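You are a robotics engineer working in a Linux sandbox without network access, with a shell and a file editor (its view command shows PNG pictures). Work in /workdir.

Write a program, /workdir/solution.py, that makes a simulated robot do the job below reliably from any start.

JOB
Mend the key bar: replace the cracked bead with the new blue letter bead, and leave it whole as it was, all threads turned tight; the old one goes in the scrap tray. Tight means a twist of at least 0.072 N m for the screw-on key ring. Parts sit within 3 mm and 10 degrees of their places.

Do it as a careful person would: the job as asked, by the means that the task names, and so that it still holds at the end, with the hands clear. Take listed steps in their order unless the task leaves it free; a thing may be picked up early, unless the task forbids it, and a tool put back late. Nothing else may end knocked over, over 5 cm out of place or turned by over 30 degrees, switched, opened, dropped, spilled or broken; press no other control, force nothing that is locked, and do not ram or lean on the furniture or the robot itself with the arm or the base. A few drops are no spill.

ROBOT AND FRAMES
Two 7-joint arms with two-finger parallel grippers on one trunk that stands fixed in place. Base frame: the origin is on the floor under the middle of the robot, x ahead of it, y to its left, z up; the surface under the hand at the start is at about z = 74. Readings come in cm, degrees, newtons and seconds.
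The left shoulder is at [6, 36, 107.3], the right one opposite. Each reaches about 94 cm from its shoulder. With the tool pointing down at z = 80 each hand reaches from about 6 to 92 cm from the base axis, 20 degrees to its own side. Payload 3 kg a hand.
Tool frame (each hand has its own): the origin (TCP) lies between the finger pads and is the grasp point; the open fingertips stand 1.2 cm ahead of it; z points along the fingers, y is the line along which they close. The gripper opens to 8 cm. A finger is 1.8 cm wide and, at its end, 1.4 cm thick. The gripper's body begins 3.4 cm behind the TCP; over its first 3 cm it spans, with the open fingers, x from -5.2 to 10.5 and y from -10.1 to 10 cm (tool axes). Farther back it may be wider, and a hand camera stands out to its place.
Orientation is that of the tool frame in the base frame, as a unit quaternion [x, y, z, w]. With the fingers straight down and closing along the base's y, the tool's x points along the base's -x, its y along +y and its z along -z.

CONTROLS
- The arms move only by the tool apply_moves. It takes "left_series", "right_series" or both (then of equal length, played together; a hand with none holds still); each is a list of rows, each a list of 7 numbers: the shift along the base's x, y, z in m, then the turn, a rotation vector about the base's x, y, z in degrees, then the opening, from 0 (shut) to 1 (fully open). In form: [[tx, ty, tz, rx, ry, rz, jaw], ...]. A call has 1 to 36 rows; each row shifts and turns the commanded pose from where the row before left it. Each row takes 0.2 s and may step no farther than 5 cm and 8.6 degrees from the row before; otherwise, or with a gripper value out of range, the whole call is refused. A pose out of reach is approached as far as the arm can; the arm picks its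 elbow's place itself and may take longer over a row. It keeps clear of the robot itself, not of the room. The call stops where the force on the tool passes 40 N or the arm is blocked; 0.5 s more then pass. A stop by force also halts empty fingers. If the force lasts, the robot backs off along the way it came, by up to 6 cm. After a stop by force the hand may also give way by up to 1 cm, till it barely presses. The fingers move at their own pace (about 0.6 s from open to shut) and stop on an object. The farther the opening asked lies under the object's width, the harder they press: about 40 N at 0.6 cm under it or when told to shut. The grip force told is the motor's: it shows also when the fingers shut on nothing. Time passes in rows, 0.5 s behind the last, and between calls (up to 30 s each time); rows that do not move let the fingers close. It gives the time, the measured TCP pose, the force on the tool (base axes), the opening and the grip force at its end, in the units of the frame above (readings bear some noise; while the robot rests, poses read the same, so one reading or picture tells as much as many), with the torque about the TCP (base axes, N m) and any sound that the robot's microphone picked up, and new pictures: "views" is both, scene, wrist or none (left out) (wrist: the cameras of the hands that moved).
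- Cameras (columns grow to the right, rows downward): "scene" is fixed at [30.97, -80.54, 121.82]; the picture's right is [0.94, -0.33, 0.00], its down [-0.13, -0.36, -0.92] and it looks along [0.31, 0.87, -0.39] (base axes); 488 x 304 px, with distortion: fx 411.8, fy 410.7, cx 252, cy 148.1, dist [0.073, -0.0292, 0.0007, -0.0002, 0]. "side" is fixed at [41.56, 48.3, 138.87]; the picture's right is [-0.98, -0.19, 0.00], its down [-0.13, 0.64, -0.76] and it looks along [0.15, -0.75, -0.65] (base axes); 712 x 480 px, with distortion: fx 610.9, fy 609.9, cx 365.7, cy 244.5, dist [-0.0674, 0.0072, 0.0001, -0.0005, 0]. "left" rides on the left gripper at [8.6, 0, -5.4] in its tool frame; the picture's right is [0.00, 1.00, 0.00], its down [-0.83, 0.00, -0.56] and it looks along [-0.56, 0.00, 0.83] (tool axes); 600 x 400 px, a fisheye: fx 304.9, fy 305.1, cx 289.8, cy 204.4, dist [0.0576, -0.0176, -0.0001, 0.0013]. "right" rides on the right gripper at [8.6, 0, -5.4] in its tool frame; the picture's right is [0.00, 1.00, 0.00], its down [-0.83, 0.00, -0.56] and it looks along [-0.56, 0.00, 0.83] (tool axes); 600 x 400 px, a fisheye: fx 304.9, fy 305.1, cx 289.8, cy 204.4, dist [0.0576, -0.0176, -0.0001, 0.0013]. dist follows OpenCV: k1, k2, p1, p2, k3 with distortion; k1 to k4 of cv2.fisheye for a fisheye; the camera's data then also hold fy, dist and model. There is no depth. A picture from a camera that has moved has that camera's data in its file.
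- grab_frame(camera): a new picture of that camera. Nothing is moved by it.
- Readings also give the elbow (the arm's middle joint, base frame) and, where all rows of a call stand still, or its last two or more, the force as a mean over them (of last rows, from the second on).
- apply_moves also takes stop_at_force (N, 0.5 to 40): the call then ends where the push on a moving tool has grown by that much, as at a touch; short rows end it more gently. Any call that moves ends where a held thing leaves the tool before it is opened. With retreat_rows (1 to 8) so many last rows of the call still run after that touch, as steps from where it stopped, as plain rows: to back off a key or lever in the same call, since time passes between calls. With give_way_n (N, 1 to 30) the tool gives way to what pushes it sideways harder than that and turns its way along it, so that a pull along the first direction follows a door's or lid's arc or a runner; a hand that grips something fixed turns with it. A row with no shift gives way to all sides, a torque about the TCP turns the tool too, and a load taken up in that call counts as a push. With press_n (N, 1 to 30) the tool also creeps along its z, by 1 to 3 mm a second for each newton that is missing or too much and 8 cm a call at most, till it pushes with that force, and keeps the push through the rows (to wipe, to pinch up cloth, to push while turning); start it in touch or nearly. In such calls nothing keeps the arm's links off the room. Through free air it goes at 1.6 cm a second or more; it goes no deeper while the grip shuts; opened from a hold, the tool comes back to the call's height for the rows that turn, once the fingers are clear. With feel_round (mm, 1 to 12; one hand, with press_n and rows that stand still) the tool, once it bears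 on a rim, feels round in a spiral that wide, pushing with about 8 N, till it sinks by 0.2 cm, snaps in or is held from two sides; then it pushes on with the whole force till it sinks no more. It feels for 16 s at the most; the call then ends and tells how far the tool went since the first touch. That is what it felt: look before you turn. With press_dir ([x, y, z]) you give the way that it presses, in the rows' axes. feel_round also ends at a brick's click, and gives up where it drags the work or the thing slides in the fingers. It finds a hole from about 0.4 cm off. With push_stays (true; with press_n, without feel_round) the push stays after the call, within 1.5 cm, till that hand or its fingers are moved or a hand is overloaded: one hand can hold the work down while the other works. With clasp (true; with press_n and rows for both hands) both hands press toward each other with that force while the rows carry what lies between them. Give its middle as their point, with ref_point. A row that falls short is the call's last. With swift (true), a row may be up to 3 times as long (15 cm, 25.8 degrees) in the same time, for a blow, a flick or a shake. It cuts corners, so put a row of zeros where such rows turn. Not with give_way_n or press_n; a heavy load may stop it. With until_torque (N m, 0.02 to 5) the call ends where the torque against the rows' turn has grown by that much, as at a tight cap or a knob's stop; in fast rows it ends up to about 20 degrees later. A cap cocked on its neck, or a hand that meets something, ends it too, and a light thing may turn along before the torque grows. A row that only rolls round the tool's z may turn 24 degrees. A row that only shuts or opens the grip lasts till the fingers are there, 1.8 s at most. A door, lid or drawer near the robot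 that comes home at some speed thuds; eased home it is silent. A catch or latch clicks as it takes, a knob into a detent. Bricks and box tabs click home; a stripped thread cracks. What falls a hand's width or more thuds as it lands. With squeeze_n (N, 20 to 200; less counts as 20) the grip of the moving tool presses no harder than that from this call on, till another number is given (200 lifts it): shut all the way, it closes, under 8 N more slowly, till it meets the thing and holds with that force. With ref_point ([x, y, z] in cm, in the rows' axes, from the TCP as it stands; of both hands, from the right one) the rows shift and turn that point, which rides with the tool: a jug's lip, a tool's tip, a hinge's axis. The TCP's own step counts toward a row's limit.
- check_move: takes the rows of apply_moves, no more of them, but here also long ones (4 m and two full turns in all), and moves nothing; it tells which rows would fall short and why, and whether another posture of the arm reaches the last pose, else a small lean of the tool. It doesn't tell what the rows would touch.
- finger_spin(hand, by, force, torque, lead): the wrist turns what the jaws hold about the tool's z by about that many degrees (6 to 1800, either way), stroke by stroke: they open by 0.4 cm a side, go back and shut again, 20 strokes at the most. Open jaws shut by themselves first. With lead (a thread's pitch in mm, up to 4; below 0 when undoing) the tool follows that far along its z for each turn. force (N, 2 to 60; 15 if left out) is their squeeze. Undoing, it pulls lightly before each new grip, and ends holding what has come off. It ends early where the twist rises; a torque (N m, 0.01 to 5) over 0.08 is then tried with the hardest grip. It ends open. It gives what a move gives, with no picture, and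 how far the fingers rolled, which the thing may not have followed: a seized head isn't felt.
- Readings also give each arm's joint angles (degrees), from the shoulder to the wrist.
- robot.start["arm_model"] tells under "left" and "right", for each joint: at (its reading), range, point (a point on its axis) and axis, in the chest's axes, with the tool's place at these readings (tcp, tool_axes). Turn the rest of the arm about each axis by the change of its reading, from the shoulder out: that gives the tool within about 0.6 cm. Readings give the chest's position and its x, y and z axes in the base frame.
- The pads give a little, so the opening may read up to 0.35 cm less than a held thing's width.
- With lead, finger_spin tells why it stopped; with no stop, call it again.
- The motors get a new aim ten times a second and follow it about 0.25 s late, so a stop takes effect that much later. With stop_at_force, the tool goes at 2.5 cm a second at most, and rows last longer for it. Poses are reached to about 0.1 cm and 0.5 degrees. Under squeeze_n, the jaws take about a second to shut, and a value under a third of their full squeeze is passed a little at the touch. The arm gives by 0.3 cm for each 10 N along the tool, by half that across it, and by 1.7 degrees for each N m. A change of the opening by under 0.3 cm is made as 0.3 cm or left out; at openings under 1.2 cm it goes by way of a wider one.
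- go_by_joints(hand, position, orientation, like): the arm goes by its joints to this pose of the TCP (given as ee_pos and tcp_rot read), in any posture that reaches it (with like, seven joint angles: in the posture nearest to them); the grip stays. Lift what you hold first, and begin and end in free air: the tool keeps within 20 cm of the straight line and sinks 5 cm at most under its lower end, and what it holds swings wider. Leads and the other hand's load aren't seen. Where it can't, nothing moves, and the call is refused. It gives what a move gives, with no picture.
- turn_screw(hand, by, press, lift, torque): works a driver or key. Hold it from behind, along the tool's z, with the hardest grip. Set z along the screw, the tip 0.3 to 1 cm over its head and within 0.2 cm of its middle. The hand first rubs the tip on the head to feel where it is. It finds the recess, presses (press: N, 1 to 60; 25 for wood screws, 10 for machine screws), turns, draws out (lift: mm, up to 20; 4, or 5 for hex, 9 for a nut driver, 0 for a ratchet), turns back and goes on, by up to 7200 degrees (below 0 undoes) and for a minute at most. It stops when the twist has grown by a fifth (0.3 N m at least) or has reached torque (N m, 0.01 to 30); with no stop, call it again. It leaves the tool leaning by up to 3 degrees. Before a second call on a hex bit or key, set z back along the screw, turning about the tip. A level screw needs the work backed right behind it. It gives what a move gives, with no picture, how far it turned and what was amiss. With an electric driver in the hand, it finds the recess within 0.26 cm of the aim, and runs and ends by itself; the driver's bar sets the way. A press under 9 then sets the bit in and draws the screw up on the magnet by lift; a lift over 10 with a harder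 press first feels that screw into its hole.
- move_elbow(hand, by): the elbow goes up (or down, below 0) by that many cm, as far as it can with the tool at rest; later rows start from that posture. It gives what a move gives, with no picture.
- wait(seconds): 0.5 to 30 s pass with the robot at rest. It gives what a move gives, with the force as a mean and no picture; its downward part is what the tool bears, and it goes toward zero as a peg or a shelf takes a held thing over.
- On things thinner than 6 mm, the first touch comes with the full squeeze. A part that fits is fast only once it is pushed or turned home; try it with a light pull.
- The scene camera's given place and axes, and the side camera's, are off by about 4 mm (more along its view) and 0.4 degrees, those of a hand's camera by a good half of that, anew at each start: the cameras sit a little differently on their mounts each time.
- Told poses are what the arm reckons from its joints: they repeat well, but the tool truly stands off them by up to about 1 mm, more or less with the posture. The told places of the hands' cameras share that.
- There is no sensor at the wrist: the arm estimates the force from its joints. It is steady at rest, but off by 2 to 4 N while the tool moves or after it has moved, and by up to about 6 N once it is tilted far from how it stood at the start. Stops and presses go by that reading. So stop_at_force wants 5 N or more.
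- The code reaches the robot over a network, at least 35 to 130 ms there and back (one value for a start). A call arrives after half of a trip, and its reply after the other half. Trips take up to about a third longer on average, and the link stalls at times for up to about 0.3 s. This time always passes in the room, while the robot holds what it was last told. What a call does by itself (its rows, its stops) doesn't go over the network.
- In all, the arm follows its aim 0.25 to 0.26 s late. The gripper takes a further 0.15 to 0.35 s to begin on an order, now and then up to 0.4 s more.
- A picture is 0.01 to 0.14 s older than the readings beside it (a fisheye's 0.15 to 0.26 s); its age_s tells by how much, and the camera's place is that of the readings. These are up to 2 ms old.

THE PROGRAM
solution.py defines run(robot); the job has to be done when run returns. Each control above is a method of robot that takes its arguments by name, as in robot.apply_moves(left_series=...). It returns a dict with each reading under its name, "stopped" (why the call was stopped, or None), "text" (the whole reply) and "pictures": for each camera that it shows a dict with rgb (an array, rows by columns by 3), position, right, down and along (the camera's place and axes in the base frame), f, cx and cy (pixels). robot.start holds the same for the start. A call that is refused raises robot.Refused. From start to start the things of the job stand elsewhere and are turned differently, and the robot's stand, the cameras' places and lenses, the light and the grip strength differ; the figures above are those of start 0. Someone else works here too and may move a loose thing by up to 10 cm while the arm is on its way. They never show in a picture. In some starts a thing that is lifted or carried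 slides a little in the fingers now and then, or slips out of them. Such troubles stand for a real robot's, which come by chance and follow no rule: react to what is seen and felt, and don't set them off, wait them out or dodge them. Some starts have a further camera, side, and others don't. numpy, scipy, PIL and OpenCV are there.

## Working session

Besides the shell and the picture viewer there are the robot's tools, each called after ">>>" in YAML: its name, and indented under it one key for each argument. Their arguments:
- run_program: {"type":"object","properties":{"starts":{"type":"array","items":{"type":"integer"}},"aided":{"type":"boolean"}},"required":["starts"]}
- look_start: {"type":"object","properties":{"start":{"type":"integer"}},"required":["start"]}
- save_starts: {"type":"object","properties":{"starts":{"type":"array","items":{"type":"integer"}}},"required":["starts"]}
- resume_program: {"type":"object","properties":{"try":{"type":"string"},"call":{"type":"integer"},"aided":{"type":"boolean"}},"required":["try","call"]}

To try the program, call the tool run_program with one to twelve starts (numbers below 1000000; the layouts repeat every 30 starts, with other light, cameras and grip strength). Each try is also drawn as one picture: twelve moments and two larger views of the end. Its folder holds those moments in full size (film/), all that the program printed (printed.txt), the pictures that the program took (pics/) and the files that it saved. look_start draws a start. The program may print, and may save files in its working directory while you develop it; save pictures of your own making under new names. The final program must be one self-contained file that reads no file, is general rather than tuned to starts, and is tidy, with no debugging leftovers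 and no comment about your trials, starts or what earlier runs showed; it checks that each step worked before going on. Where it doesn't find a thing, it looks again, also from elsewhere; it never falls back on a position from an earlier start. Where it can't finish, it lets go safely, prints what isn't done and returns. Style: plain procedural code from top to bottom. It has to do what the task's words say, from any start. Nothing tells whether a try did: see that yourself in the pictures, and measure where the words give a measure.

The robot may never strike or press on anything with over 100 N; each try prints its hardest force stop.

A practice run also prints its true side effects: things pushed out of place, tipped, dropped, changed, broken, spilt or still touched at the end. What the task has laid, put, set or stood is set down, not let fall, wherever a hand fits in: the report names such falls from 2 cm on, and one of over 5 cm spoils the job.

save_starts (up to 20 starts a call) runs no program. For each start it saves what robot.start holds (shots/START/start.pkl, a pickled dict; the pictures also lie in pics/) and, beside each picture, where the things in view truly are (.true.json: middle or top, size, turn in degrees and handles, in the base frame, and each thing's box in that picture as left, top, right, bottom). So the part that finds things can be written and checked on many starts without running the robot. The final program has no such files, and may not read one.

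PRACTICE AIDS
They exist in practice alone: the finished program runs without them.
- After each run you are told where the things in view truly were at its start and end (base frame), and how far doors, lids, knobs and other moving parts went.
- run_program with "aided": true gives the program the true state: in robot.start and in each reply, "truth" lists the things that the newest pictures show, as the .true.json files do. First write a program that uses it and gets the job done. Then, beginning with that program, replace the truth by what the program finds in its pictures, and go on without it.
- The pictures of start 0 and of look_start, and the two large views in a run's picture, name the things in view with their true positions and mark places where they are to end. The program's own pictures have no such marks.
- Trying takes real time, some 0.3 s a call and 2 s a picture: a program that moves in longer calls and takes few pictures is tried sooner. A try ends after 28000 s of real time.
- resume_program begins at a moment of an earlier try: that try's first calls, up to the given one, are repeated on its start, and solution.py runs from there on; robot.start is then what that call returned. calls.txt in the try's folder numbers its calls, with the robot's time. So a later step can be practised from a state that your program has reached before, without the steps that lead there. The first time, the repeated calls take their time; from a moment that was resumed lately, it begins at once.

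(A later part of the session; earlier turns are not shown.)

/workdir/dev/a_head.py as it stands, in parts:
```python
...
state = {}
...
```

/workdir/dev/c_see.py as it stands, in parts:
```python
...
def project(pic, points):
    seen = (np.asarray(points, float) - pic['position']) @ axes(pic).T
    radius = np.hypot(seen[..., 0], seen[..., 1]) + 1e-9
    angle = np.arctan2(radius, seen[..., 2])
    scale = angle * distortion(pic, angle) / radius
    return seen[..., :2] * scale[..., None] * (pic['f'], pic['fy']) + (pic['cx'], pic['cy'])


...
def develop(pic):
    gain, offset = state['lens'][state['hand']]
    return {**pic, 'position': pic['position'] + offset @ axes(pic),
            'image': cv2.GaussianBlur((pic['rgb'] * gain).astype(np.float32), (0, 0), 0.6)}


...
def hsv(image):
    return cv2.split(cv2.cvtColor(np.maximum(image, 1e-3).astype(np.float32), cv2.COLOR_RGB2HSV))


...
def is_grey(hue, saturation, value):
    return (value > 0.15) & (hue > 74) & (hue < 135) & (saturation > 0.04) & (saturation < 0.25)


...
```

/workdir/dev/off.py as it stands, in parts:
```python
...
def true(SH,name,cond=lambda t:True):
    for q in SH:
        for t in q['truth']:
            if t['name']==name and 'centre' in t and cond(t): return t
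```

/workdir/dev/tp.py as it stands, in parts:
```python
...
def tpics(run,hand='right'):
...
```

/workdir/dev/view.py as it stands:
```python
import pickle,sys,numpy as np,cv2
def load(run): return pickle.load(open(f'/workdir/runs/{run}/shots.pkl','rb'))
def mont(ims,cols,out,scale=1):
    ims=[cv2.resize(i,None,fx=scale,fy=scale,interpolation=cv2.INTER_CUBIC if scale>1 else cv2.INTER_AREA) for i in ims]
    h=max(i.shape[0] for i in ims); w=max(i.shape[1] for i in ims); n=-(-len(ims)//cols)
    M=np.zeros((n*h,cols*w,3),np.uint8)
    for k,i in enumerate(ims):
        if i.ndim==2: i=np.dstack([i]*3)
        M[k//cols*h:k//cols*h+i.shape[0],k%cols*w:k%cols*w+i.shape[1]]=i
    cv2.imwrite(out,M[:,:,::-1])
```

```bash
cd /workdir && cat dev/f_job.py; cat dev/wrap.py; cat build.sh
```

```text
# ---------------------------------------------------------------- the bar

def find_things():
    """Finds the bar, the card behind it, the tray and the new bead, before anything is taken apart."""
    views = []
    for shift in (0, 14, -14):
        views += survey(0, shift)
        stars = sightings(views, 'star over red', SEAT['star'] + 0.4)
        rods = [ring for ring in sightings(views, 'ring', SEAT['ring'] + 1.3) if any(apart(ring, star) < 2.2 for star in stars)]
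        if not rods:
            continue
        state.update(rod=rods[0], views=views)
        state['card'] = find_card(views)
        state['tray'] = find_tray(views, state['rod'] + (0, 3), 32)
        beads = [bead for bead in sightings(views, 'new', TABLE + 1.1) if before_card(bead) > -0.5 and apart(bead, rods[0]) < 48]
        note('things', rods, state['card'], beads, everything=1)  #DEV
        if beads and state['tray'] is not None:
            state['loose']['new'] = np.array([*beads[0], TABLE, 90])
            state['others'] = [place for kind in ('ring', 'star', 'red') for place in sightings(views, kind, TABLE + 1.3)
                               if apart(place, beads[0]) > 2 and apart(place, rods[0]) > 6]
            return
    raise RuntimeError('the bar, the tray or the new bead is not to be seen')


def on_bar(kind):
    """The pose of this part if it is the top one on the bar, else None. Notes how it looked at first."""
    go(gap=OPEN[kind])
    pics = look_round(state['rod'], OVER_RING if kind == 'ring' else OVER_ROD, 90)
    guess = (*state['rod'], SEAT[kind], state['home'].get(kind, 90))
    misfit, pose = fit(pics, kind, guess, (0.9, 0.4, 0.2) if kind == 'ring' else (0.4, 0.15))
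    if misfit > 4.5 or abs(pose[2] - SEAT[kind]) > 0.7:
        return None
    if kind == 'ring':
        state['rod'], state['star yaw'] = pose[:2], star_under(pics, pose)
        state['home'].setdefault('stack', state['star yaw'])
        note('star yaw', state['star yaw'])  #DEV
        centre_on(pics, pose[2] + 0.3, pose[2] + 0.9, 1.45)
    else:
        centre_on(pics, SEAT[kind] + 1.7, ROD_TOP - 0.1, 0.32)
    if kind not in state['home']:
        state['home'][kind] = pose[3]
        if kind in CUBES:
            state['letter']['red' if kind == 'red' else 'new'] = learn_letter(pics, pose)
    return pose


def grip_on_bar(kind, yaw, z):
    """Comes down round the top part on the bar and shuts the jaws. Tells whether they hold it; if not they open."""
    xy = state['rod'] - square_hold(kind)[1] * heading(yaw + 90)
    go(xy=xy, yaw=yaw, gap=OPEN[kind])
    settle(xy)
    if lower(z):
        go(gap=0)
    note('gripped', kind, reading('finger_gap'), reading('grip_force'), tcp(), held=kind)  #DEV
    if not holds(kind):
        go(gap=OPEN[kind])
    return holds(kind)


def regrip_cap(z):
    """Shuts the jaws on the ring's cap, with the pads along the hoop; looks anew if need be. Tells whether they hold it."""
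    go(gap=0)
    for _ in range(3):
        if holds('ring'):
            break
        ring = on_bar('ring')
        if ring is not None:
            grip_on_bar('ring', ring[3], z)
    return holds('ring')


def bar_follows():
    """Lifts the gripped ring a little, in two steps, and tells whether the beads rose with it. If so, sets the bar back."""
    across, heights, start = np.arange(-0.55, 0.56, 0.05), np.arange(SEAT['new'] - 2.5, SEAT['red'] + 0.2, 0.05), aim()[2]
    before = side_view(look(), across, heights, 0.7)[0]
    for lift in (0.6, 1.2):
        go(z=start + lift, step=0.2)
        if not holds('ring'):
            return False
        pic = look()
        risen = min(np.arange(-0.1, lift + 0.3, 0.05), key=lambda up: np.abs(side_view(pic, across, heights + up, 0.7)[0] - before).mean())
        note('lift test', round(risen, 2), lift, reading('finger_gap'), held='ring')  #DEV
        if risen > 0.33:
            lower(start, step=0.2)
            return True
    return False


def unscrew_ring():
    """Undoes the gripped ring by half turns till it lifts off the bar or is lost."""
    for _ in range(20):
        state['undone'] = min(state['undone'] + (180 - aim()[3]) / 360 * PITCH, THREAD_START - SEAT['ring'])
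        go(yaw=180)
        if state['undone'] > 0.7 * (THREAD_START - SEAT['ring']) and not bar_follows():
            note('off after', _ * 180)  #DEV
            return
        go(gap=OPEN['ring'])
        go(z=SEAT['ring'] + GRIP_HEIGHT['ring'] + state['undone'])
        go(yaw=0)
        if not regrip_cap(aim()[2]):
            return
    raise RuntimeError('the key ring does not come off')


def take_off(kind):
    """Takes the top part off the bar and puts it down: the cracked bead in the tray, any other on the table."""
    for _ in range(6):
        pose = on_bar(kind)
        if pose is None and kind in state['loose']:
            locate(kind)
            return
        if pose is None or not grip_on_bar(kind, pose[3], SEAT[kind] + GRIP_HEIGHT[kind] + state['undone'] * (kind == 'ring')):
            continue
        state['loose'][kind], state['stack top'] = np.array([*state['rod'], TABLE, 90]), SEAT[kind]
        if kind == 'ring':
            unscrew_ring()
        if holds(kind):
            state['held'] = kind
            go(z=OVER_ROD, step=0.7)
            if lay_in_tray() if kind == 'cracked' else park(kind):
                return
    raise RuntimeError(f'the {NAME[kind]} could not be taken off the bar')


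def aims_at_rod(kind, yaw):
    """Brings the held part over the rod, again and again a little aside; yields the part's offset in the jaws."""
    travel(state['rod'], LOW, yaw)
    aside, z = square_hold(kind)[1] + jaw_middle(), ROD_TOP + GRIP_HEIGHT[kind] + 1.0
    for along, across in SEARCH:
        if not carries(kind) or not holds(kind):
            return
        target = state['rod'] + along * heading(yaw) + (across - aside) * heading(yaw + 90)
        go(z=max(aim()[2], z))
        go(xy=target, z=z, yaw=yaw)
        settle(target)
        note('aim', kind, along, across, tcp(), held=kind)  #DEV
        yield aside


def straighten(kind):
    """Tells whether the bead sits on the bar, and turns it back if it is twisted."""
    for attempt in range(3):
        pose = on_bar(kind)
        if pose is None:
            return False
        if abs(pose[3] - state['home'][kind]) < 4.5 and pose[2] < SEAT[kind] + 0.35:
            break
        if attempt < 2 and grip_on_bar(kind, pose[3], pose[2] + GRIP_HEIGHT[kind]):
            go(z=aim()[2] + 0.2)
            go(yaw=state['home'][kind])
            lower(SEAT[kind] + GRIP_HEIGHT[kind], step=0.15)
    return True


def thread_bead(kind):
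    """Puts a bead on the rod, down on the one below and turned as it was."""
    entry, seat = ROD_TOP + GRIP_HEIGHT[kind], SEAT[kind] + GRIP_HEIGHT[kind]
    for _ in range(6):
        fetch(kind)
        for _ in aims_at_rod(kind, state['home'][kind]):
            lower(entry - 0.6, step=0.15)
            note('entry', round(tcp()[2] - entry, 2), reading('wrist_force'), held=kind)  #DEV
            if tcp()[2] < entry - 0.45 and carries(kind):
                if lower(seat + 0.7):
                    lower(seat, step=0.15)
                note('seat', round(tcp()[2] - seat, 2), reading('wrist_force'), held=kind)  #DEV
                let_lie(kind)
                break
        if carries(kind):
            park(kind)
        elif apart(state['loose'][kind], state['rod']) < 5 and straighten(kind):
            del state['loose'][kind]
            state['stack top'] = SEAT[kind] + 1.4
            return
    raise RuntimeError(f'the {NAME[kind]} could not be threaded')


def start_thread():
    """Sets the held ring on the rod and turns it with a light push. Tells whether the thread has caught."""
    first = nearest(state['home']['ring'] + TIGHTENING_TURN, 180, 110)
    last = max(first - 180, bearing(state['rod']) - 95)
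    for aside in aims_at_rod('ring', first):
        lower(THREAD_START + GRIP_HEIGHT['ring'] - 0.3, step=0.1)
        note('entry', round(tcp()[2] - ROD_TOP - GRIP_HEIGHT['ring'], 2), reading('wrist_force'), held='ring')  #DEV
        go(z=tcp()[2] - 0.15)
        go(xy=aim()[:2] + aside * (heading(first + 90) - heading(last + 90)), z=aim()[2] - PITCH / 2, yaw=last)
        note('turned', round(tcp()[2] - ROD_TOP - GRIP_HEIGHT['ring'], 2), reading('wrist_force'), held='ring')  #DEV
        go(z=tcp()[2])
        if not holds('ring') or bar_follows() or not holds('ring'):
            state['held'] = None
            return True
    return False


def tighten_ring():
    """Screws the ring down by half turns till the twist has twice in a row reached its measure. Tells whether it did."""
    hand, firm, z = state['hand'], 0, SEAT['ring'] + GRIP_HEIGHT['ring'] + 0.1
    for _ in range(30):
        if aim()[3] < 25:
            go(gap=OPEN['ring'])
            go(xy=state['rod'], z=z, lean=0)
            go(yaw=aim()[3] + 180)
        if not regrip_cap(z):
            return False
        reply = state['robot'].finger_spin(hand=hand, by=max(min(aim()[3], 180), 6), force=30, torque=TIGHT, lead=10 * PITCH)
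        state['readings'].update(reply)
        take_aim_from_readings()
        state['gap'][hand] = reading('finger_gap')
        note('spin', aim(), reply['stopped'], reply['text'].split('\n')[-3:], held='ring')  #DEV
        firm = firm + 1 if 'twist' in (reply['stopped'] or '') else 0
        if firm == 2:
            return True
    return False


def ring_is_home():
    """Tells whether the tight ring sits down on the beads. If it stopped short of its old heading, turns it on to that."""
    for tries_left in (2, 1, 0):
        ring = on_bar('ring')
        if ring is None or ring[2] > SEAT['ring'] + 0.3:
            return False
        short = (ring[3] - state['home']['ring'] + SOCKET_PLAY) % 180
        if not tries_left or not 5 < short < 55:
            return True
        if grip_on_bar('ring', ring[3], SEAT['ring'] + GRIP_HEIGHT['ring'] + 0.1):
            go(yaw=ring[3] - short - 2)
            note('turned on', round(short), held='ring')  #DEV


def screw_ring_on():
    for _ in range(5):
        fetch('ring')
        if start_thread() and tighten_ring() and ring_is_home():
            del state['loose']['ring']
            return
        if not park('ring'):
            take_off('ring')
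    raise RuntimeError('the key ring does not turn tight')


def pinch(kind, z, yaws, lift):
    """Grips the beads at height z from the side, at the first of these yaws, and turns them to each of the others.

    The grip also squares the cubes. Tells whether they lay flat on the pads."""
    def beside(yaw, up=0.0, back=0.0):
        return pose_for(np.array([*(state['rod'] - back * heading(yaw)), z + up]), yaw, -60, square_hold(kind) - 0.35 * UP)

    for turns in (np.array(yaws), np.array(yaws) - PERIOD[kind]):
        outside = beside(turns[0], 0, 4)
        if all(within_reach(pose) and arm_agrees(pose) for pose in (beside(min(turns)), beside(max(turns)), outside)):
            go(xy=outside[:2], yaw=outside[3], lean=outside[4], gap=4.5)
            if lower(outside[2], step=1.0) and not follow([beside(turns[0])], 1.0):
                go(gap=0)
                for yaw in turns:
                    follow([beside(yaw, lift)], 0.2)
                go(z=outside[2], step=0.2)
                yaws_now('step')  #DEV
            square = holds(kind)
            note('pinch', kind, *turns[[0, -1]], reading('finger_gap'))  #DEV
            go(gap=4.5)
            go(xy=beside(aim()[3], 0, 4)[:2], step=1.0)
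            rise()
            return square
    return False


def square_up():
    """The beads spin freely, and the ring may have jolted them: turns them back in line. Tells whether they are.

    The cubes take the bar along within its play, so they are turned to both its ends and then to the middle.
    The star takes all the others part of the way along, so it is turned too far."""
    middle, start = state['home']['stack'], -SOCKET_PLAY
    for tries_left in (3, 2, 1, 0):
        square = pinch('red', SEAT['red'], middle + np.array([start, -SOCKET_PLAY, SOCKET_PLAY, 0]), 0)
        if on_bar('ring') is None:
            return False
        twist = nearest(state['star yaw'] - middle, PERIOD['star'], 0)
        if abs(twist) < 6 or not tries_left:
            return square and abs(twist) < 9
        start = -math.copysign(2.5 * SOCKET_PLAY, twist)
        pinch('star', SEAT['star'] + 0.4, middle + np.array([twist, 0.8 * start]), 0.3)


# ---------------------------------------------------------------- the job

def begin(robot):
    start = robot.start
    state.update(robot=robot, readings=dict(start), aim={}, turn={}, gap={}, lens={}, shoulder={}, roll_range={},
                 loose={}, home={}, letter={}, stood=set(), held=None, undone=0.0)
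    state['stack top'] = ROD_TOP
    for hand in ('right', 'left'):
        arm = start['arm_model'][hand]
        state['hand'], state['gap'][hand] = hand, 8.0
        state['shoulder'][hand] = np.add(arm['point'][1], start['chest position'])
        state['roll_range'][hand] = arm['range'][6]
        take_aim_from_readings()


def mend(todo):
    """Does the steps in order and strikes each off the list when it is done."""
    rest()
    state['hand'] = 'right'
    find_things()
    for kind in ('ring', 'star', 'red', 'cracked'):
        take_off(kind)
    todo.pop(0)
    see_to_scrap()
    todo.pop(0)
    beads = ('new', 'red', 'star')
    state['home'].update(dict.fromkeys(beads, np.median([state['home'][kind] for kind in ('cracked', 'red', 'star')])))
    centre_on(look_round(state['rod'], OVER_ROD, 90), SEAT['new'] + 2.0, ROD_TOP - 0.1, 0.32)
    for kind in beads:
        thread_bead(kind)
        todo.pop(0)
    screw_ring_on()
    todo.pop(0)
    if square_up():
        todo.pop(0)


def let_go():
    """Puts down whatever is held and takes the hand away."""
    if state['held']:
        park(state['held'])
    go(gap=max(state['gap'][state['hand']], OPEN['ring']))
    rest()


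def run(robot):
    todo = ['take the cracked bead off', 'lay it in the scrap tray', 'thread the new bead', 'put the red bead back',
            'put the star bead back', 'screw the key ring on tight', 'turn the beads in line']
    begin(robot)
    try:
        mend(todo)
    except (RuntimeError, robot.Refused) as trouble:
        print(f'Stopped: {trouble}.')
    try:
        let_go()
    except (RuntimeError, robot.Refused) as trouble:
        print(f'The hand is not clear: {trouble}.')
    print('Not done: ' + '; '.join(todo) + '.' if todo else 'The key bar is mended.')


# ---- dev logging
np.set_printoptions(precision=2, suppress=True, linewidth=250)
LOG = open('log.txt', 'w'); DEV = {'n': 0, 'truth': [], 'clock': 0, 'pic': 0}
TN = {'ring': 'screw-on key ring', 'toppled': 'screw-on key ring', 'star': 'star bead', 'on edge': 'star bead', 'red': 'letter bead', 'new': 'letter bead', 'cracked': 'cracked bead'}
def _tr(name, near):
    c = [t for t in DEV['truth'] if t['name'] == name and 'centre' in t]
    return min(c, key=lambda t: np.linalg.norm(np.array(t['centre']) - near)) if c else None
def note(*a, part=None, pose=None, held=None, rod=None, everything=None):
    o = ' '.join(str(x) for x in a).replace('array', '').replace('np.float64', '')
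    if part:
        t = _tr(TN[part], pose[:3] + (0, 0, .7))
        if t: o += f"  ERR {pose - (*t['centre'][:2], t['foot_top_z'][0], nearest(t['yaw'] + 180 * (part == 'star'), PERIOD[part], pose[3]))} tilt{t['tilt']}"
    if rod:
        t = _tr('bead bar', np.zeros(3))
        if t: o += f"  ERR {state['rod'] - t['centre'][:2]} yaw{t['yaw']} tilt{t['tilt']}"
    if held and DEV.get('aided'):
        state['robot'].grab_frame(camera=state['hand'])
        t = _tr(TN[held], tcp() - (0, 0, .7)); b = _tr('bead bar', np.zeros(3))
        if t: o += f"  HELD {np.array([*t['centre'][:2], t['foot_top_z'][0]]) - tcp()} yaw{t['yaw']} tilt{t['tilt']}"
        st = _tr('star bead', tcp())
        if st and held == 'ring' and apart(st['centre'], tcp()) < 3: o += f" STAR{st['yaw']} RED{_tr('letter bead', tcp())['yaw']}"
        if b and apart(b['centre'], tcp()) < 3: o += f" BAR z{b['foot_top_z'][0]} yaw{b['yaw']} tilt{b['tilt']}"
    print(f"{DEV['clock']:.0f} #{DEV['n']} {o}", file=LOG, flush=True)
class Wrap:
    def __init__(s, r): s.r = r; s.start = r.start; s.Refused = r.Refused; DEV['aided'] = 'truth' in r.start
    def __getattr__(s, name):
        def f(**k):
            try: r = getattr(s.r, name)(**k)
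            except s.r.Refused as e:
                note('REFUSED', name, e, str(k)[:300]); raise
            DEV['n'] += 1; DEV['clock'] = r.get('clock', DEV['clock'])
            if name == 'grab_frame': DEV['truth'] = r.get('truth', [])
            h = [l for l in r['text'].split('\n') if 'heard' in l]
            if name == 'apply_moves' and (r['stopped'] or h): note('STOP', (r['stopped'] or '')[:70], h or '', r[state['hand'] + '_ee_pos'], r[state['hand'] + '_wrist_force'])
            if name == 'apply_moves' and SHORT in r['text']: note('SHORT', [l for l in r['text'].split('\n') if SHORT in l][0][50:200], r[state['hand'] + '_ee_pos'], aim())
            return r
        return f
def restore(robot, rod, loose, home=None, hand='right'):
    import pickle
    old = pickle.load(open('/workdir/shots/0/start.pkl', 'rb')) if 'arm_model' not in robot.start else robot.start
    robot.start = {**{k: old[k] for k in ('arm_model',)}, **robot.start}
    begin(robot); state['hand'] = hand; state['undone'] = .35; state['others'] = []
    state['letter'] = pickle.load(open('/workdir/dev/letters.pkl', 'rb'))
    state['rod'] = np.array(rod, float); state['card'] = state['rod'] + (60, 0), heading(0)
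    for h in ('left', 'right'): state['gap'][h] = state['readings'][h + '_finger_gap']
    if state['gap'][hand] < 3: go(gap=3.7)
    go(z=max(OVER_RING, aim()[2])); go(gap=8)
    state['views'] = survey(); state['card'] = find_card(state['views']); state['tray'] = find_tray(state['views'], state['rod'] + (0, 3), 32)
    state['loose'] = {k: np.array([*v, TABLE, 90.]) for k, v in loose.items()}
    state['home'] = home or dict(ring=90, star=94, red=93, cracked=93, new=93)
def yaws_now(tag):
    if not DEV['aided']: return
    r = state['robot'].grab_frame(camera=state['hand'])
    T = sorted([t for t in r['truth'] if 'centre' in t and apart(t['centre'], state['rod']) < 1.5], key=lambda t: t['foot_top_z'][0])
    note(tag, [(t['name'][:2], int(t['yaw'])) for t in T], 'barz', T[0]['foot_top_z'][0] if T else None, reading('finger_gap'), reading('wrist_force'))
def let_fall(kind, xy, z, yaw, lean):
    travel(xy, max(z, LOW), yaw, lean); lower(z); go(gap=5); state['held'] = None
    state['loose'][kind] = np.array([*tcp()[:2], TABLE, 0]); rise(); go(lean=0); note('=== FELL', kind, held=kind)
def shot(tag):
    from PIL import Image
    Image.fromarray(state['robot'].grab_frame(camera='scene')['pictures']['scene']['rgb']).save(f'{tag}.png')
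_run = run
def run(robot):
    try: (DEVRUN if 'DEVRUN' in globals() else _run)(Wrap(robot))
    except Exception:
        import traceback; note(traceback.format_exc()); print(traceback.format_exc()[-600:])
    if DEV['aided']:
        for c in ('right', 'scene'):
            r = robot.grab_frame(camera=c)
            note(c, [(t['name'][:6], t['yaw'], t['tilt'], t['foot_top_z'][0]) for t in r['truth'] if 'centre' in t and 'rod' in state and apart(t['centre'], state['rod']) < 1.5])
    note('END')
#!/bin/bash
cd /workdir
if [ "$1" = final ]; then cat dev/[a-f]_*.py | grep -v '#DEV$' > solution.py
else cat dev/[a-f]_*.py dev/wrap.py $2 > solution.py; fi
python3 -m pyflakes solution.py 2>/dev/null; python3 -m py_compile solution.py; wc -l solution.py
```

```bash
cd /workdir && cat dev/tp.py dev/off.py; ls runs/044_start48/pics | head -30; grep -n tray runs/044_start48/log.txt | head; ls runs | wc -l; ls runs | tr '\n' ' '; df -h . | tail -1
```

```text
# try-picture helpers
exec(open('/workdir/dev/off.py').read())
import json,re,os
def tpics(run,hand='right'):
    L=[l for l in open(f'/workdir/runs/{run}/log.txt') if ' lens ' in l]
    n=[float(x) for x in re.findall(r'-?\d+\.?\d*',L[0 if hand=='right' else -1].split('lens')[1])]
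    state.update(hand=hand,lens={hand:(1/np.array(n[:3]),np.array(n[3:6]))})
    P={}
    for f in sorted(glob.glob(f'/workdir/runs/{run}/pics/*_{hand}.json')):
        p=json.load(open(f)); p={k:np.array(v) if isinstance(v,list) else v for k,v in p.items()}
        p['rgb']=cv2.imread(f[:-4]+'png')[:,:,::-1]
        P[int(os.path.basename(f).split('_')[0])]=p
    return P
def crop(p,pt,r=40,s=4,kind=None,pose=None):
    d=develop(p); c=project(d,pt).astype(int)
    im=np.pad(d['image'],((r+200,)*2,(r+200,)*2,(0,0)))[c[1]+200:c[1]+200+2*r,c[0]+200:c[0]+200+2*r]
    im=cv2.resize(im,None,fx=s,fy=s,interpolation=cv2.INTER_CUBIC)
    o=np.clip(im*150,0,255).astype(np.uint8)
    if kind:
        cs,_=cv2.findContours(coloured(im,kind),cv2.RETR_LIST,cv2.CHAIN_APPROX_NONE); cv2.drawContours(o,cs,-1,(0,255,0),1)
        if pose is not None:
            h=cv2.convexHull(((project(d,shape_at(kind,np.array(pose,float)))-c+r+.5)*s-.5).astype(np.int32)); cv2.polylines(o,[h],True,(255,255,0),1)
    return o
# offline harness: loads the program's parts
import sys,pickle,numpy as np; sys.path.insert(0,'/workdir/dev')
from view import load,mont
np.set_printoptions(precision=2,suppress=True,linewidth=200)
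VERB=[0]
def note(*a,**k):
    if VERB[0]: print('   ',*a)
import glob
for f in sorted(glob.glob('/workdir/dev/[a-f]_*.py')): exec(open(f).read())
def setup(SH,tags=('survey','open')):
    state.update(hand='right',lens={})
    Q=[q for q in SH if q['tag'] in tags]; state['readings']=Q[-1]['r']; calibrate([q['pic'] for q in Q])
    return [develop(q['pic']) for q in Q]
def true(SH,name,cond=lambda t:True):
    for q in SH:
        for t in q['truth']:
            if t['name']==name and 'centre' in t and cond(t): return t
000_left.json
000_left.png
000_right.json
000_right.png
000_scene.json
000_scene.png
000_side.json
000_side.png
003_right.json
003_right.png
005_right.json
005_right.png
008_right.json
008_right.png
010_right.json
010_right.png
016_right.json
016_right.png
018_right.json
018_right.png
028_right.json
028_right.png
074_right.json
074_right.png
076_right.json
076_right.png
078_right.json
078_right.png
086_right.json
086_right.png
2:9 #9 tray [ 42.75 -25.95  74.4   90.  ] 0.6
42:232 #198 tray [ 35.5  -16.95  74.4   90.  ] 0.64
118
003_start0 004_start0 005_start0 006_start1 006_start13 006_start3 006_start4 007_start0 008_start0 008_start1 008_start10 008_start13 008_start3 009_start15 009_start19 009_start2 009_start25 009_start26 009_start32 009_start35 009_start37 009_start5 009_start7 010_start60 010_start63 010_start64 010_start66 010_start69 010_start71 010_start74 010_start76 010_start77 010_start84 011_start0 011_start5 012_start11 012_start14 012_start16 012_start17 012_start19 012_start3 012_start4 012_start6 012_start7 012_start9 013_start3 014_start3 015_start11 015_start12 015_start13 015_start14 015_start16 015_start18 015_start3 015_start4 015_start6 015_start7 016_start0 017_start11 018_start11 019_start11 020_start11 021_start16 022_start16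 023_start1 023_start10 023_start2 023_start8 024_start2 025_start2 026_start2 027_start16 028_start16 029_start16 030_start16 031_start16 032_start16 033_start16 034_start16 035_start10 036_start10 037_start33 037_start34 037_start36 037_start41 037_start42 037_start44 037_start46 037_start47 037_start51 037_start57 038_start33 039_start36 040_start36 041_start11 041_start12 041_start13 041_start14 041_start16 041_start19 041_start22 041_start4 041_start6 041_start7 042_start22 043_start6 044_start30 044_start39 044_start45 044_start48 044_start50 044_start53 044_start54 044_start55 044_start56 044_start58 044_start59 044_start65 /dev/vda        252G  5.4G   76G   7% /
```

```bash
cd /workdir && cat > /tmp/t1.py <<'E'
exec(open('/workdir/dev/tp.py').read())
P=tpics('044_start48'); V=[develop(P[k]) for k in (3,5,8,10)]
print(state['lens'])
ims=[np.clip(v['image']*150,0,255).astype(np.uint8) for v in V]
gs=[]
for v,im in zip(V,ims):
    g=is_grey(*hsv(cv2.GaussianBlur(v['image'],(0,0),1.0))); o=im.copy(); o[g]=(0,255,0); gs.append(o)
big=np.vstack([np.hstack(ims[:2]),np.hstack(ims[2:]),np.hstack(gs[:2]),np.hstack(gs[2:])])
cv2.imwrite('/tmp/a.png',big[:,:,::-1])
for v in V:
    for pt in ((71.5,18.5,74.4),(42.75,-25.95,76.2),(71.5,8,74),(60,10,74)):
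        c=project(v,pt).astype(int)
        if 5<c[0]<590 and 5<c[1]<390:
            m=v['image'][c[1]-3:c[1]+4,c[0]-3:c[0]+4].reshape(-1,3).mean(0)
            print(pt,c,m,[float(x.round(3)) for x in np.ravel(hsv(m[None,None]))])
E
python3 /tmp/t1.py; head -5 runs/044_start48/log.txt
```

```text
{'right': (array([0.01, 0.01, 0.01]), array([ 0.08, -0.01, -0.11]))}
(71.5, 18.5, 74.4) [513 214] [0.48 0.52 0.51] [164.1540069580078, 0.09200000017881393, 0.5249999761581421]
(42.75, -25.95, 76.2) [289  30] [0.75 0.78 0.69] [82.01000213623047, 0.10899999737739563, 0.777999997138977]
(71.5, 8, 74) [470 213] [1.06 1.06 1.07] [229.59300231933594, 0.012000000104308128, 1.0720000267028809]
(60, 10, 74) [498 158] [0.99 1.   1.  ] [193.23399353027344, 0.003000000026077032, 0.9959999918937683]
(71.5, 18.5, 74.4) [542 140] [0.58 0.63 0.57] [107.7490005493164, 0.0949999988079071, 0.6259999871253967]
(71.5, 8, 74) [497 133] [1.07 1.08 1.09] [227.15899658203125, 0.012000000104308128, 1.0850000381469727]
(60, 10, 74) [523  67] [1.02 1.02 1.02] [132.47300720214844, 0.003000000026077032, 1.0199999809265137]
(71.5, 18.5, 74.4) [414 127] [0.73 0.79 0.7 ] [96.74400329589844, 0.10999999940395355, 0.7879999876022339]
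(71.5, 8, 74) [344 123] [0.96 0.96 0.97] [224.83900451660156, 0.010999999940395355, 0.968999981880188]
(60, 10, 74) [365  42] [0.92 0.92 0.91] [88.95700073242188, 0.00800000037997961, 0.9179999828338623]
(71.5, 18.5, 74.4) [396 215] [0.58 0.64 0.6 ] [141.2790069580078, 0.08699999749660492, 0.6370000243186951]
(42.75, -25.95, 76.2) [97 50] [0.82 0.85 0.75] [78.11900329589844, 0.11699999868869781, 0.8519999980926514]
(71.5, 8, 74) [336 214] [1.09 1.09 1.1 ] [243.39700317382812, 0.008999999612569809, 1.1009999513626099]
(60, 10, 74) [355 152] [0.99 0.99 0.98] [65.24099731445312, 0.0020000000949949026, 0.9860000014305115]
9 #9 lens [145.   145.   179.37] [ 0.08 -0.01 -0.11]
9 #9 tray [ 42.75 -25.95  74.4   90.  ] 0.6
9 #9 things [([73. , -1.7])] (([89.12, 12.53]), ([0.99, 0.14])) [([63.17, -3.15]), ([72.79, -3.79]), ([72.65,  1.69])]
18 #16 fit ring [73.44 -1.47 85.87 90.84] 1.2  ERR [-0.06  0.13 -0.13  0.84] tilt0
18 #16 star yaw 90
```

View /tmp/a.png

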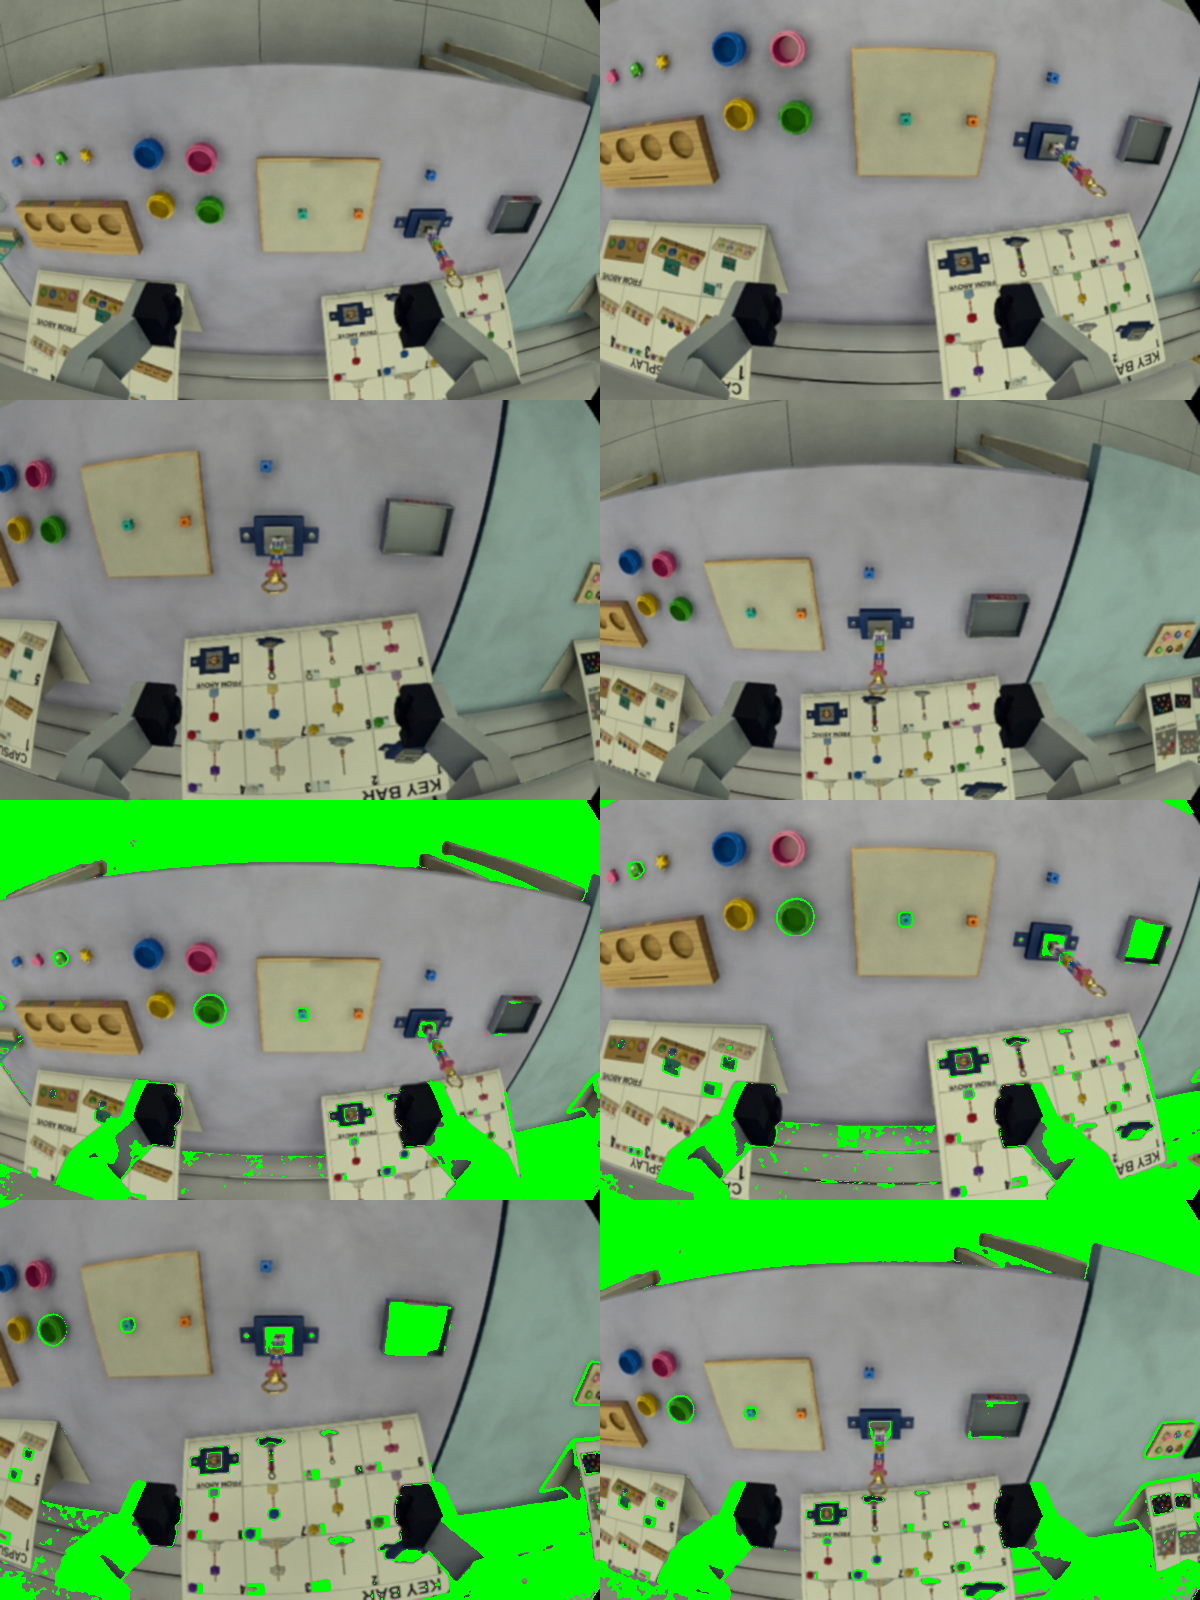

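```bash
cd /workdir && ls shots/18 shots/18/pics; python3 - <<'E'
import json,glob
f=glob.glob('/workdir/shots/18/pics/*scene.true.json')[0]
T=json.load(open(f)); T=T if isinstance(T,list) else list(T.values())[0]
for t in T: print(t)
E
ls runs/044_start48; grep -c . runs/044_start48/calls.txt; head -20 runs/044_start48/calls.txt | cut -c1-150; grep -h ' tray ' runs/04[14]*/log.txt | awk '{print $NF}' | sort -n | tr '\n' ' '
```

```text
shots/18:
pics
start.pkl

shots/18/pics:
000_left.json
000_left.png
000_left.true.json
000_right.json
000_right.png
000_right.true.json
000_scene.json
000_scene.png
000_scene.true.json
000_side.json
000_side.png
000_side.true.json
calls.txt
film
film.png
log.txt
pics
printed.txt
solution.py
271
1 1.8 s apply_moves
2 2.9 s apply_moves
3 3.3 s grab_frame
4 4.6 s apply_moves
5 5.0 s grab_frame
6 6.9 s apply_moves
7 7.3 s grab_frame
8 8.8 s apply_moves
9 9.1 s grab_frame
10 11.4 s apply_moves
11 15.4 s apply_moves
12 16.1 s apply_moves
13 16.9 s apply_moves
14 17.2 s grab_frame
15 18.5 s apply_moves
16 18.9 s grab_frame
17 19.7 s apply_moves
18 20.5 s apply_moves
19 21.3 s apply_moves
20 22.1 s apply_moves
0.55 0.55 0.55 0.55 0.55 0.55 0.55 0.6 0.61 0.62 0.63 0.64 0.65 0.67 0.69 0.69 0.71 0.71 0.71 0.71 0.73 0.74 0.75 0.76 0.77 0.77 0.78 0.79 0.8 0.8 0.8 0.81 0.81 0.81 0.81 0.81 0.82 0.82 0.83 0.83 0.83 0.83 0.83 0.83 0.84 0.84 0.84 0.85 0.85 0.85 0.86 0.86 0.86 0.86 0.86 0.87 0.87 0.87 0.87 0.87 0.88 0.88 0.88 0.89 0.89 0.89 0.9 0.9 0.9 0.9 0.91 0.91 0.91 0.92 0.92 0.94 0.94 0.94 Traceback (most recent call last):
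  File "<stdin>", line 4, in <module>
TypeError: 'float' object is not iterable
```

```bash
cd /workdir && head -c 1500 shots/18/pics/000_side.true.json; echo; for d in runs/04[14]* runs/037*; do echo $d $(grep -h ' tray ' $d/log.txt | sed 's/tray//' | tr '\n' ';'); done
```

```text
{"time_s": 0.0, "things": [{"name": "bead bar", "centre": [73.5, -1.5, 81.0], "size": [1.2, 1.2, 11.5], "yaw": -90.0, "tilt": 0, "foot_top_z": [75.2, 86.7]}, {"name": "flower bead", "centre": [73.5, -1.5, 77.6], "size": [2.2, 2.2, 0.9], "yaw": -90.0, "tilt": 0, "foot_top_z": [77.2, 78.1], "box": [375, 314, 386, 323]}, {"name": "letter bead", "centre": [73.5, -1.5, 78.8], "size": [1.4, 1.4, 1.4], "yaw": -90.0, "tilt": 0, "foot_top_z": [78.1, 79.5], "box": [377, 311, 384, 318]}, {"name": "letter bead", "centre": [73.5, -1.5, 80.2], "size": [1.4, 1.4, 1.4], "yaw": -90.0, "tilt": 0, "foot_top_z": [79.5, 80.9], "box": [377, 305, 385, 313]}, {"name": "letter bead", "centre": [73.5, -1.5, 81.6], "size": [1.4, 1.4, 1.4], "yaw": -90.0, "tilt": 0, "foot_top_z": [80.9, 82.3], "box": [377, 300, 385, 308]}, {"name": "letter bead", "centre": [63.5, -3.1, 74.7], "size": [1.4, 1.4, 1.4], "yaw": -93.0, "tilt": 0, "foot_top_z": [74.0, 75.4], "box": [331, 337, 338, 346]}, {"name": "letter bead", "centre": [73.5, -1.5, 84.4], "size": [1.4, 1.4, 1.4], "yaw": -90.0, "tilt": 0, "foot_top_z": [83.7, 85.1], "box": [377, 290, 385, 297]}, {"name": "star bead", "centre": [73.6, -1.5, 85.5], "size": [2.5, 2.4, 0.9], "yaw": -90.0, "tilt": 0, "foot_top_z": [85.1, 86.0], "box": [375, 284, 388, 293]}, {"name": "screw-on key ring", "centre": [73.5, -1.6, 88.0], "size": [2.8, 1.5, 4.1], "yaw": -90.0, "tilt": 0, "foot_top_z": [86.0, 90.0], "box": [378, 268, 385, 289]}, {"name": "cracked bead", "centre": [73.5, 
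runs/041_start11 10 #9 [71.53 13.13 74.4 90. ] 0.85;238 #190 [71.53 13.38 74.4 90. ] 0.84;257 #205 [71.53 13.38 74.4 90. ] 0.83;
runs/041_start12 10 #9 [61.46 3.3 74.4 90. ] 0.92;222 #181 [61.46 3.55 74.4 90. ] 0.94;240 #196 [61.46 3.55 74.4 90. ] 0.91;
runs/041_start13 10 #9 [71.62 18.4 74.4 90. ] 0.83;226 #177 [71.37 18.65 74.4 90. ] 0.89;247 #192 [71.37 18.65 74.4 90. ] 0.91;
runs/041_start14 10 #9 [71.16 18.08 74.4 90. ] 0.71;226 #173 [71.16 18.58 74.4 90. ] 0.86;246 #188 [71.16 18.58 74.4 90. ] 0.83;
runs/041_start16 9 #9 [66.54 13.36 74.4 90. ] 0.9;241 #193 [66.54 13.36 74.4 90. ] 0.87;259 #208 [66.54 13.61 74.4 90. ] 0.89;
runs/041_start19 10 #9 [61.4 13.48 74.4 90. ] 0.9;234 #187 [61.15 13.48 74.4 90. ] 0.8;253 #202 [61.4 13.73 74.4 90. ] 0.8;
runs/041_start22 10 #9 [61.59 13.46 74.4 90. ] 0.87;227 #185 [61.34 13.46 74.4 90. ] 0.81;246 #200 [61.34 13.46 74.4 90. ] 0.83;
runs/041_start4 11 #9 [76.42 17.93 74.4 90. ] 0.69;234 #189 None 0.55;244 #198 None 0.55;255 #206 [76.34 18.12 74.4 90. ] 0.67;297 #240 [76.34 18.37 74.4 90. ] 0.85;
runs/041_start6 10 #9 [ 85.05 -1.26 74.4 100. ] 0.73;254 #203 [ 85.05 -1.26 74.4 100. ] 0.89;292 #229 [ 85.05 -1.01 74.4 100. ] 0.88;319 #254 [82.8 -1.26 74.4 90. ] 0.61;331 #265 [ 84.93 -1.02 74.4 100. ] 0.83;342 #273 [ 85.18 -1.02 74.4 100. ] 0.88;366 #294 None 0.55;378 #305 [ 84.93 -1.02 74.4 100. ] 0.81;388 #313 [ 85.18 -1.27 74.4 100. ] 0.88;412 #334 None 0.55;422 #343 [ 84.93 -1.02 74.4 100. ] 0.8;450 #361 [85.18 -1.02 74.4 95. ] 0.81;
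runs/041_start7 10 #9 [66.36 -1.78 74.4 90. ] 0.81;239 #185 None 0.55;249 #194 [66.3 -1.58 74.4 90. ] 0.86;273 #209 None 0.55;284 #217 [66.3 -1.83 74.4 90. ] 0.81;
runs/044_start30 10 #9 [56.29 3.27 74.4 90. ] 0.94;223 #176 [56.29 3.52 74.4 90. ] 0.65;242 #191 [56.29 3.52 74.4 90. ] 0.63;
runs/044_start39 9 #9 [70.54 4.55 74.4 60. ] 0.87;222 #175 None 0.55;240 #190 [70.54 4.55 74.4 60. ] 0.62;
runs/044_start45 10 #9 [61.36 3.46 74.4 90. ] 0.9;228 #187 [61.11 3.46 74.4 90. ] 0.77;247 #202 [61.36 3.46 74.4 90. ] 0.83;
runs/044_start48 9 #9 [ 42.75 -25.95 74.4 90. ] 0.6;232 #198 [ 35.5 -16.95 74.4 90. ] 0.64;
runs/044_start50 9 #9 [71.32 8.19 74.4 90. ] 0.84;232 #189 [71.32 8.69 74.4 90. ] 0.92;250 #204 [71.32 8.44 74.4 90. ] 0.86;
runs/044_start53 12 #9 [ 71.57 -22.86 74.4 10. ] 0.71;240 #187 [ 71.82 -22.86 74.4 5. ] 0.69;260 #202 [ 71.82 -22.61 74.4 10. ] 0.74;
runs/044_start54 9 #9 [ 71.14 -3.84 74.4 115. ] 0.82;220 #177 [ 71.14 -3.84 74.4 115. ] 0.86;240 #192 [ 71.14 -3.59 74.4 115. ] 0.87;
runs/044_start55 11 #9 [71.48 8.35 74.4 90. ] 0.87;236 #179 [71.23 8.6 74.4 90. ] 0.86;254 #194 [71.23 8.6 74.4 90. ] 0.84;
runs/044_start56 12 #9 [61.51 3.62 74.4 90. ] 0.94;243 #192 [61.26 3.62 74.4 90. ] 0.76;262 #207 [61.26 3.62 74.4 90. ] 0.77;
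runs/044_start58 12 #9 [ 66.97 -16.55 74.4 90. ] 0.9;244 #187 [ 66.97 -16.3 74.4 90. ] 0.78;266 #202 [ 66.97 -16.3 74.4 90. ] 0.79;
runs/044_start59 10 #9 [71.14 13.29 74.4 90. ] 0.71;225 #179 [71.39 13.54 74.4 90. ] 0.71;244 #194 [71.39 13.54 74.4 90. ] 0.75;
runs/044_start65 11 #9 [66.61 3.47 74.4 90. ] 0.82;229 #179 [66.36 3.47 74.4 90. ] 0.91;247 #194 [66.36 3.47 74.4 90. ] 0.85;
runs/037_start33 9 #9 [74.97 2.63 74.4 35. ] 0.83;235 #179 [74.97 2.63 74.4 40. ] 0.63;252 #192 [74.97 2.63 74.4 40. ] 0.83;
runs/037_start34 9 #9 [76.4 18.18 74.4 90. ] 0.59;231 #181 None 0.55;243 #190 [76.37 18.2 74.4 90. ] 0.56;271 #205 [76.62 18.2 74.4 90. ] 0.77;
runs/037_start36 9 #9 [ 84.68 -1.38 74.4 100. ] 0.67;240 #187 [ 84.93 -1.13 74.4 100. ] 0.68;
runs/037_start41 9 #9 [71.42 13.27 74.4 90. ] 0.75;231 #179 [71.42 13.52 74.4 90. ] 0.67;246 #192 [71.42 13.52 74.4 90. ] 0.86;
runs/037_start42 10 #9 [61.47 3.25 74.4 90. ] 0.86;233 #183 [61.47 3.5 74.4 90. ] 0.63;249 #196 [61.47 3.5 74.4 90. ] 0.83;
runs/037_start44 9 #9 [71.2 18.36 74.4 90. ] 0.67;231 #173 None 0.55;242 #182 [71.38 18.32 74.4 90. ] 0.67;264 #195 [71.38 18.32 74.4 90. ] 0.86;
runs/037_start46 10 #9 [66.37 12.95 74.4 90. ] 0.85;225 #183 [66.37 13.45 74.4 90. ] 0.62;240 #196 [66.62 13.45 74.4 90. ] 0.81;
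runs/037_start47 10 #9 [56.63 8.04 74.4 90. ] 0.85;225 #179 [56.38 8.29 74.4 90. ] 0.63;241 #192 [56.38 8.54 74.4 90. ] 0.82;
runs/037_start51 11 #9 [61.68 13.38 74.4 90. ] 0.88;234 #185 [61.43 13.38 74.4 90. ] 0.75;249 #198 [61.43 13.63 74.4 90. ] 0.9;
runs/037_start57 10 #9 [71.38 3.31 74.4 90. ] 0.92;234 #191 [71.38 3.31 74.4 90. ] 0.63;249 #204 [71.63 3.56 74.4 90. ] 0.79;
```

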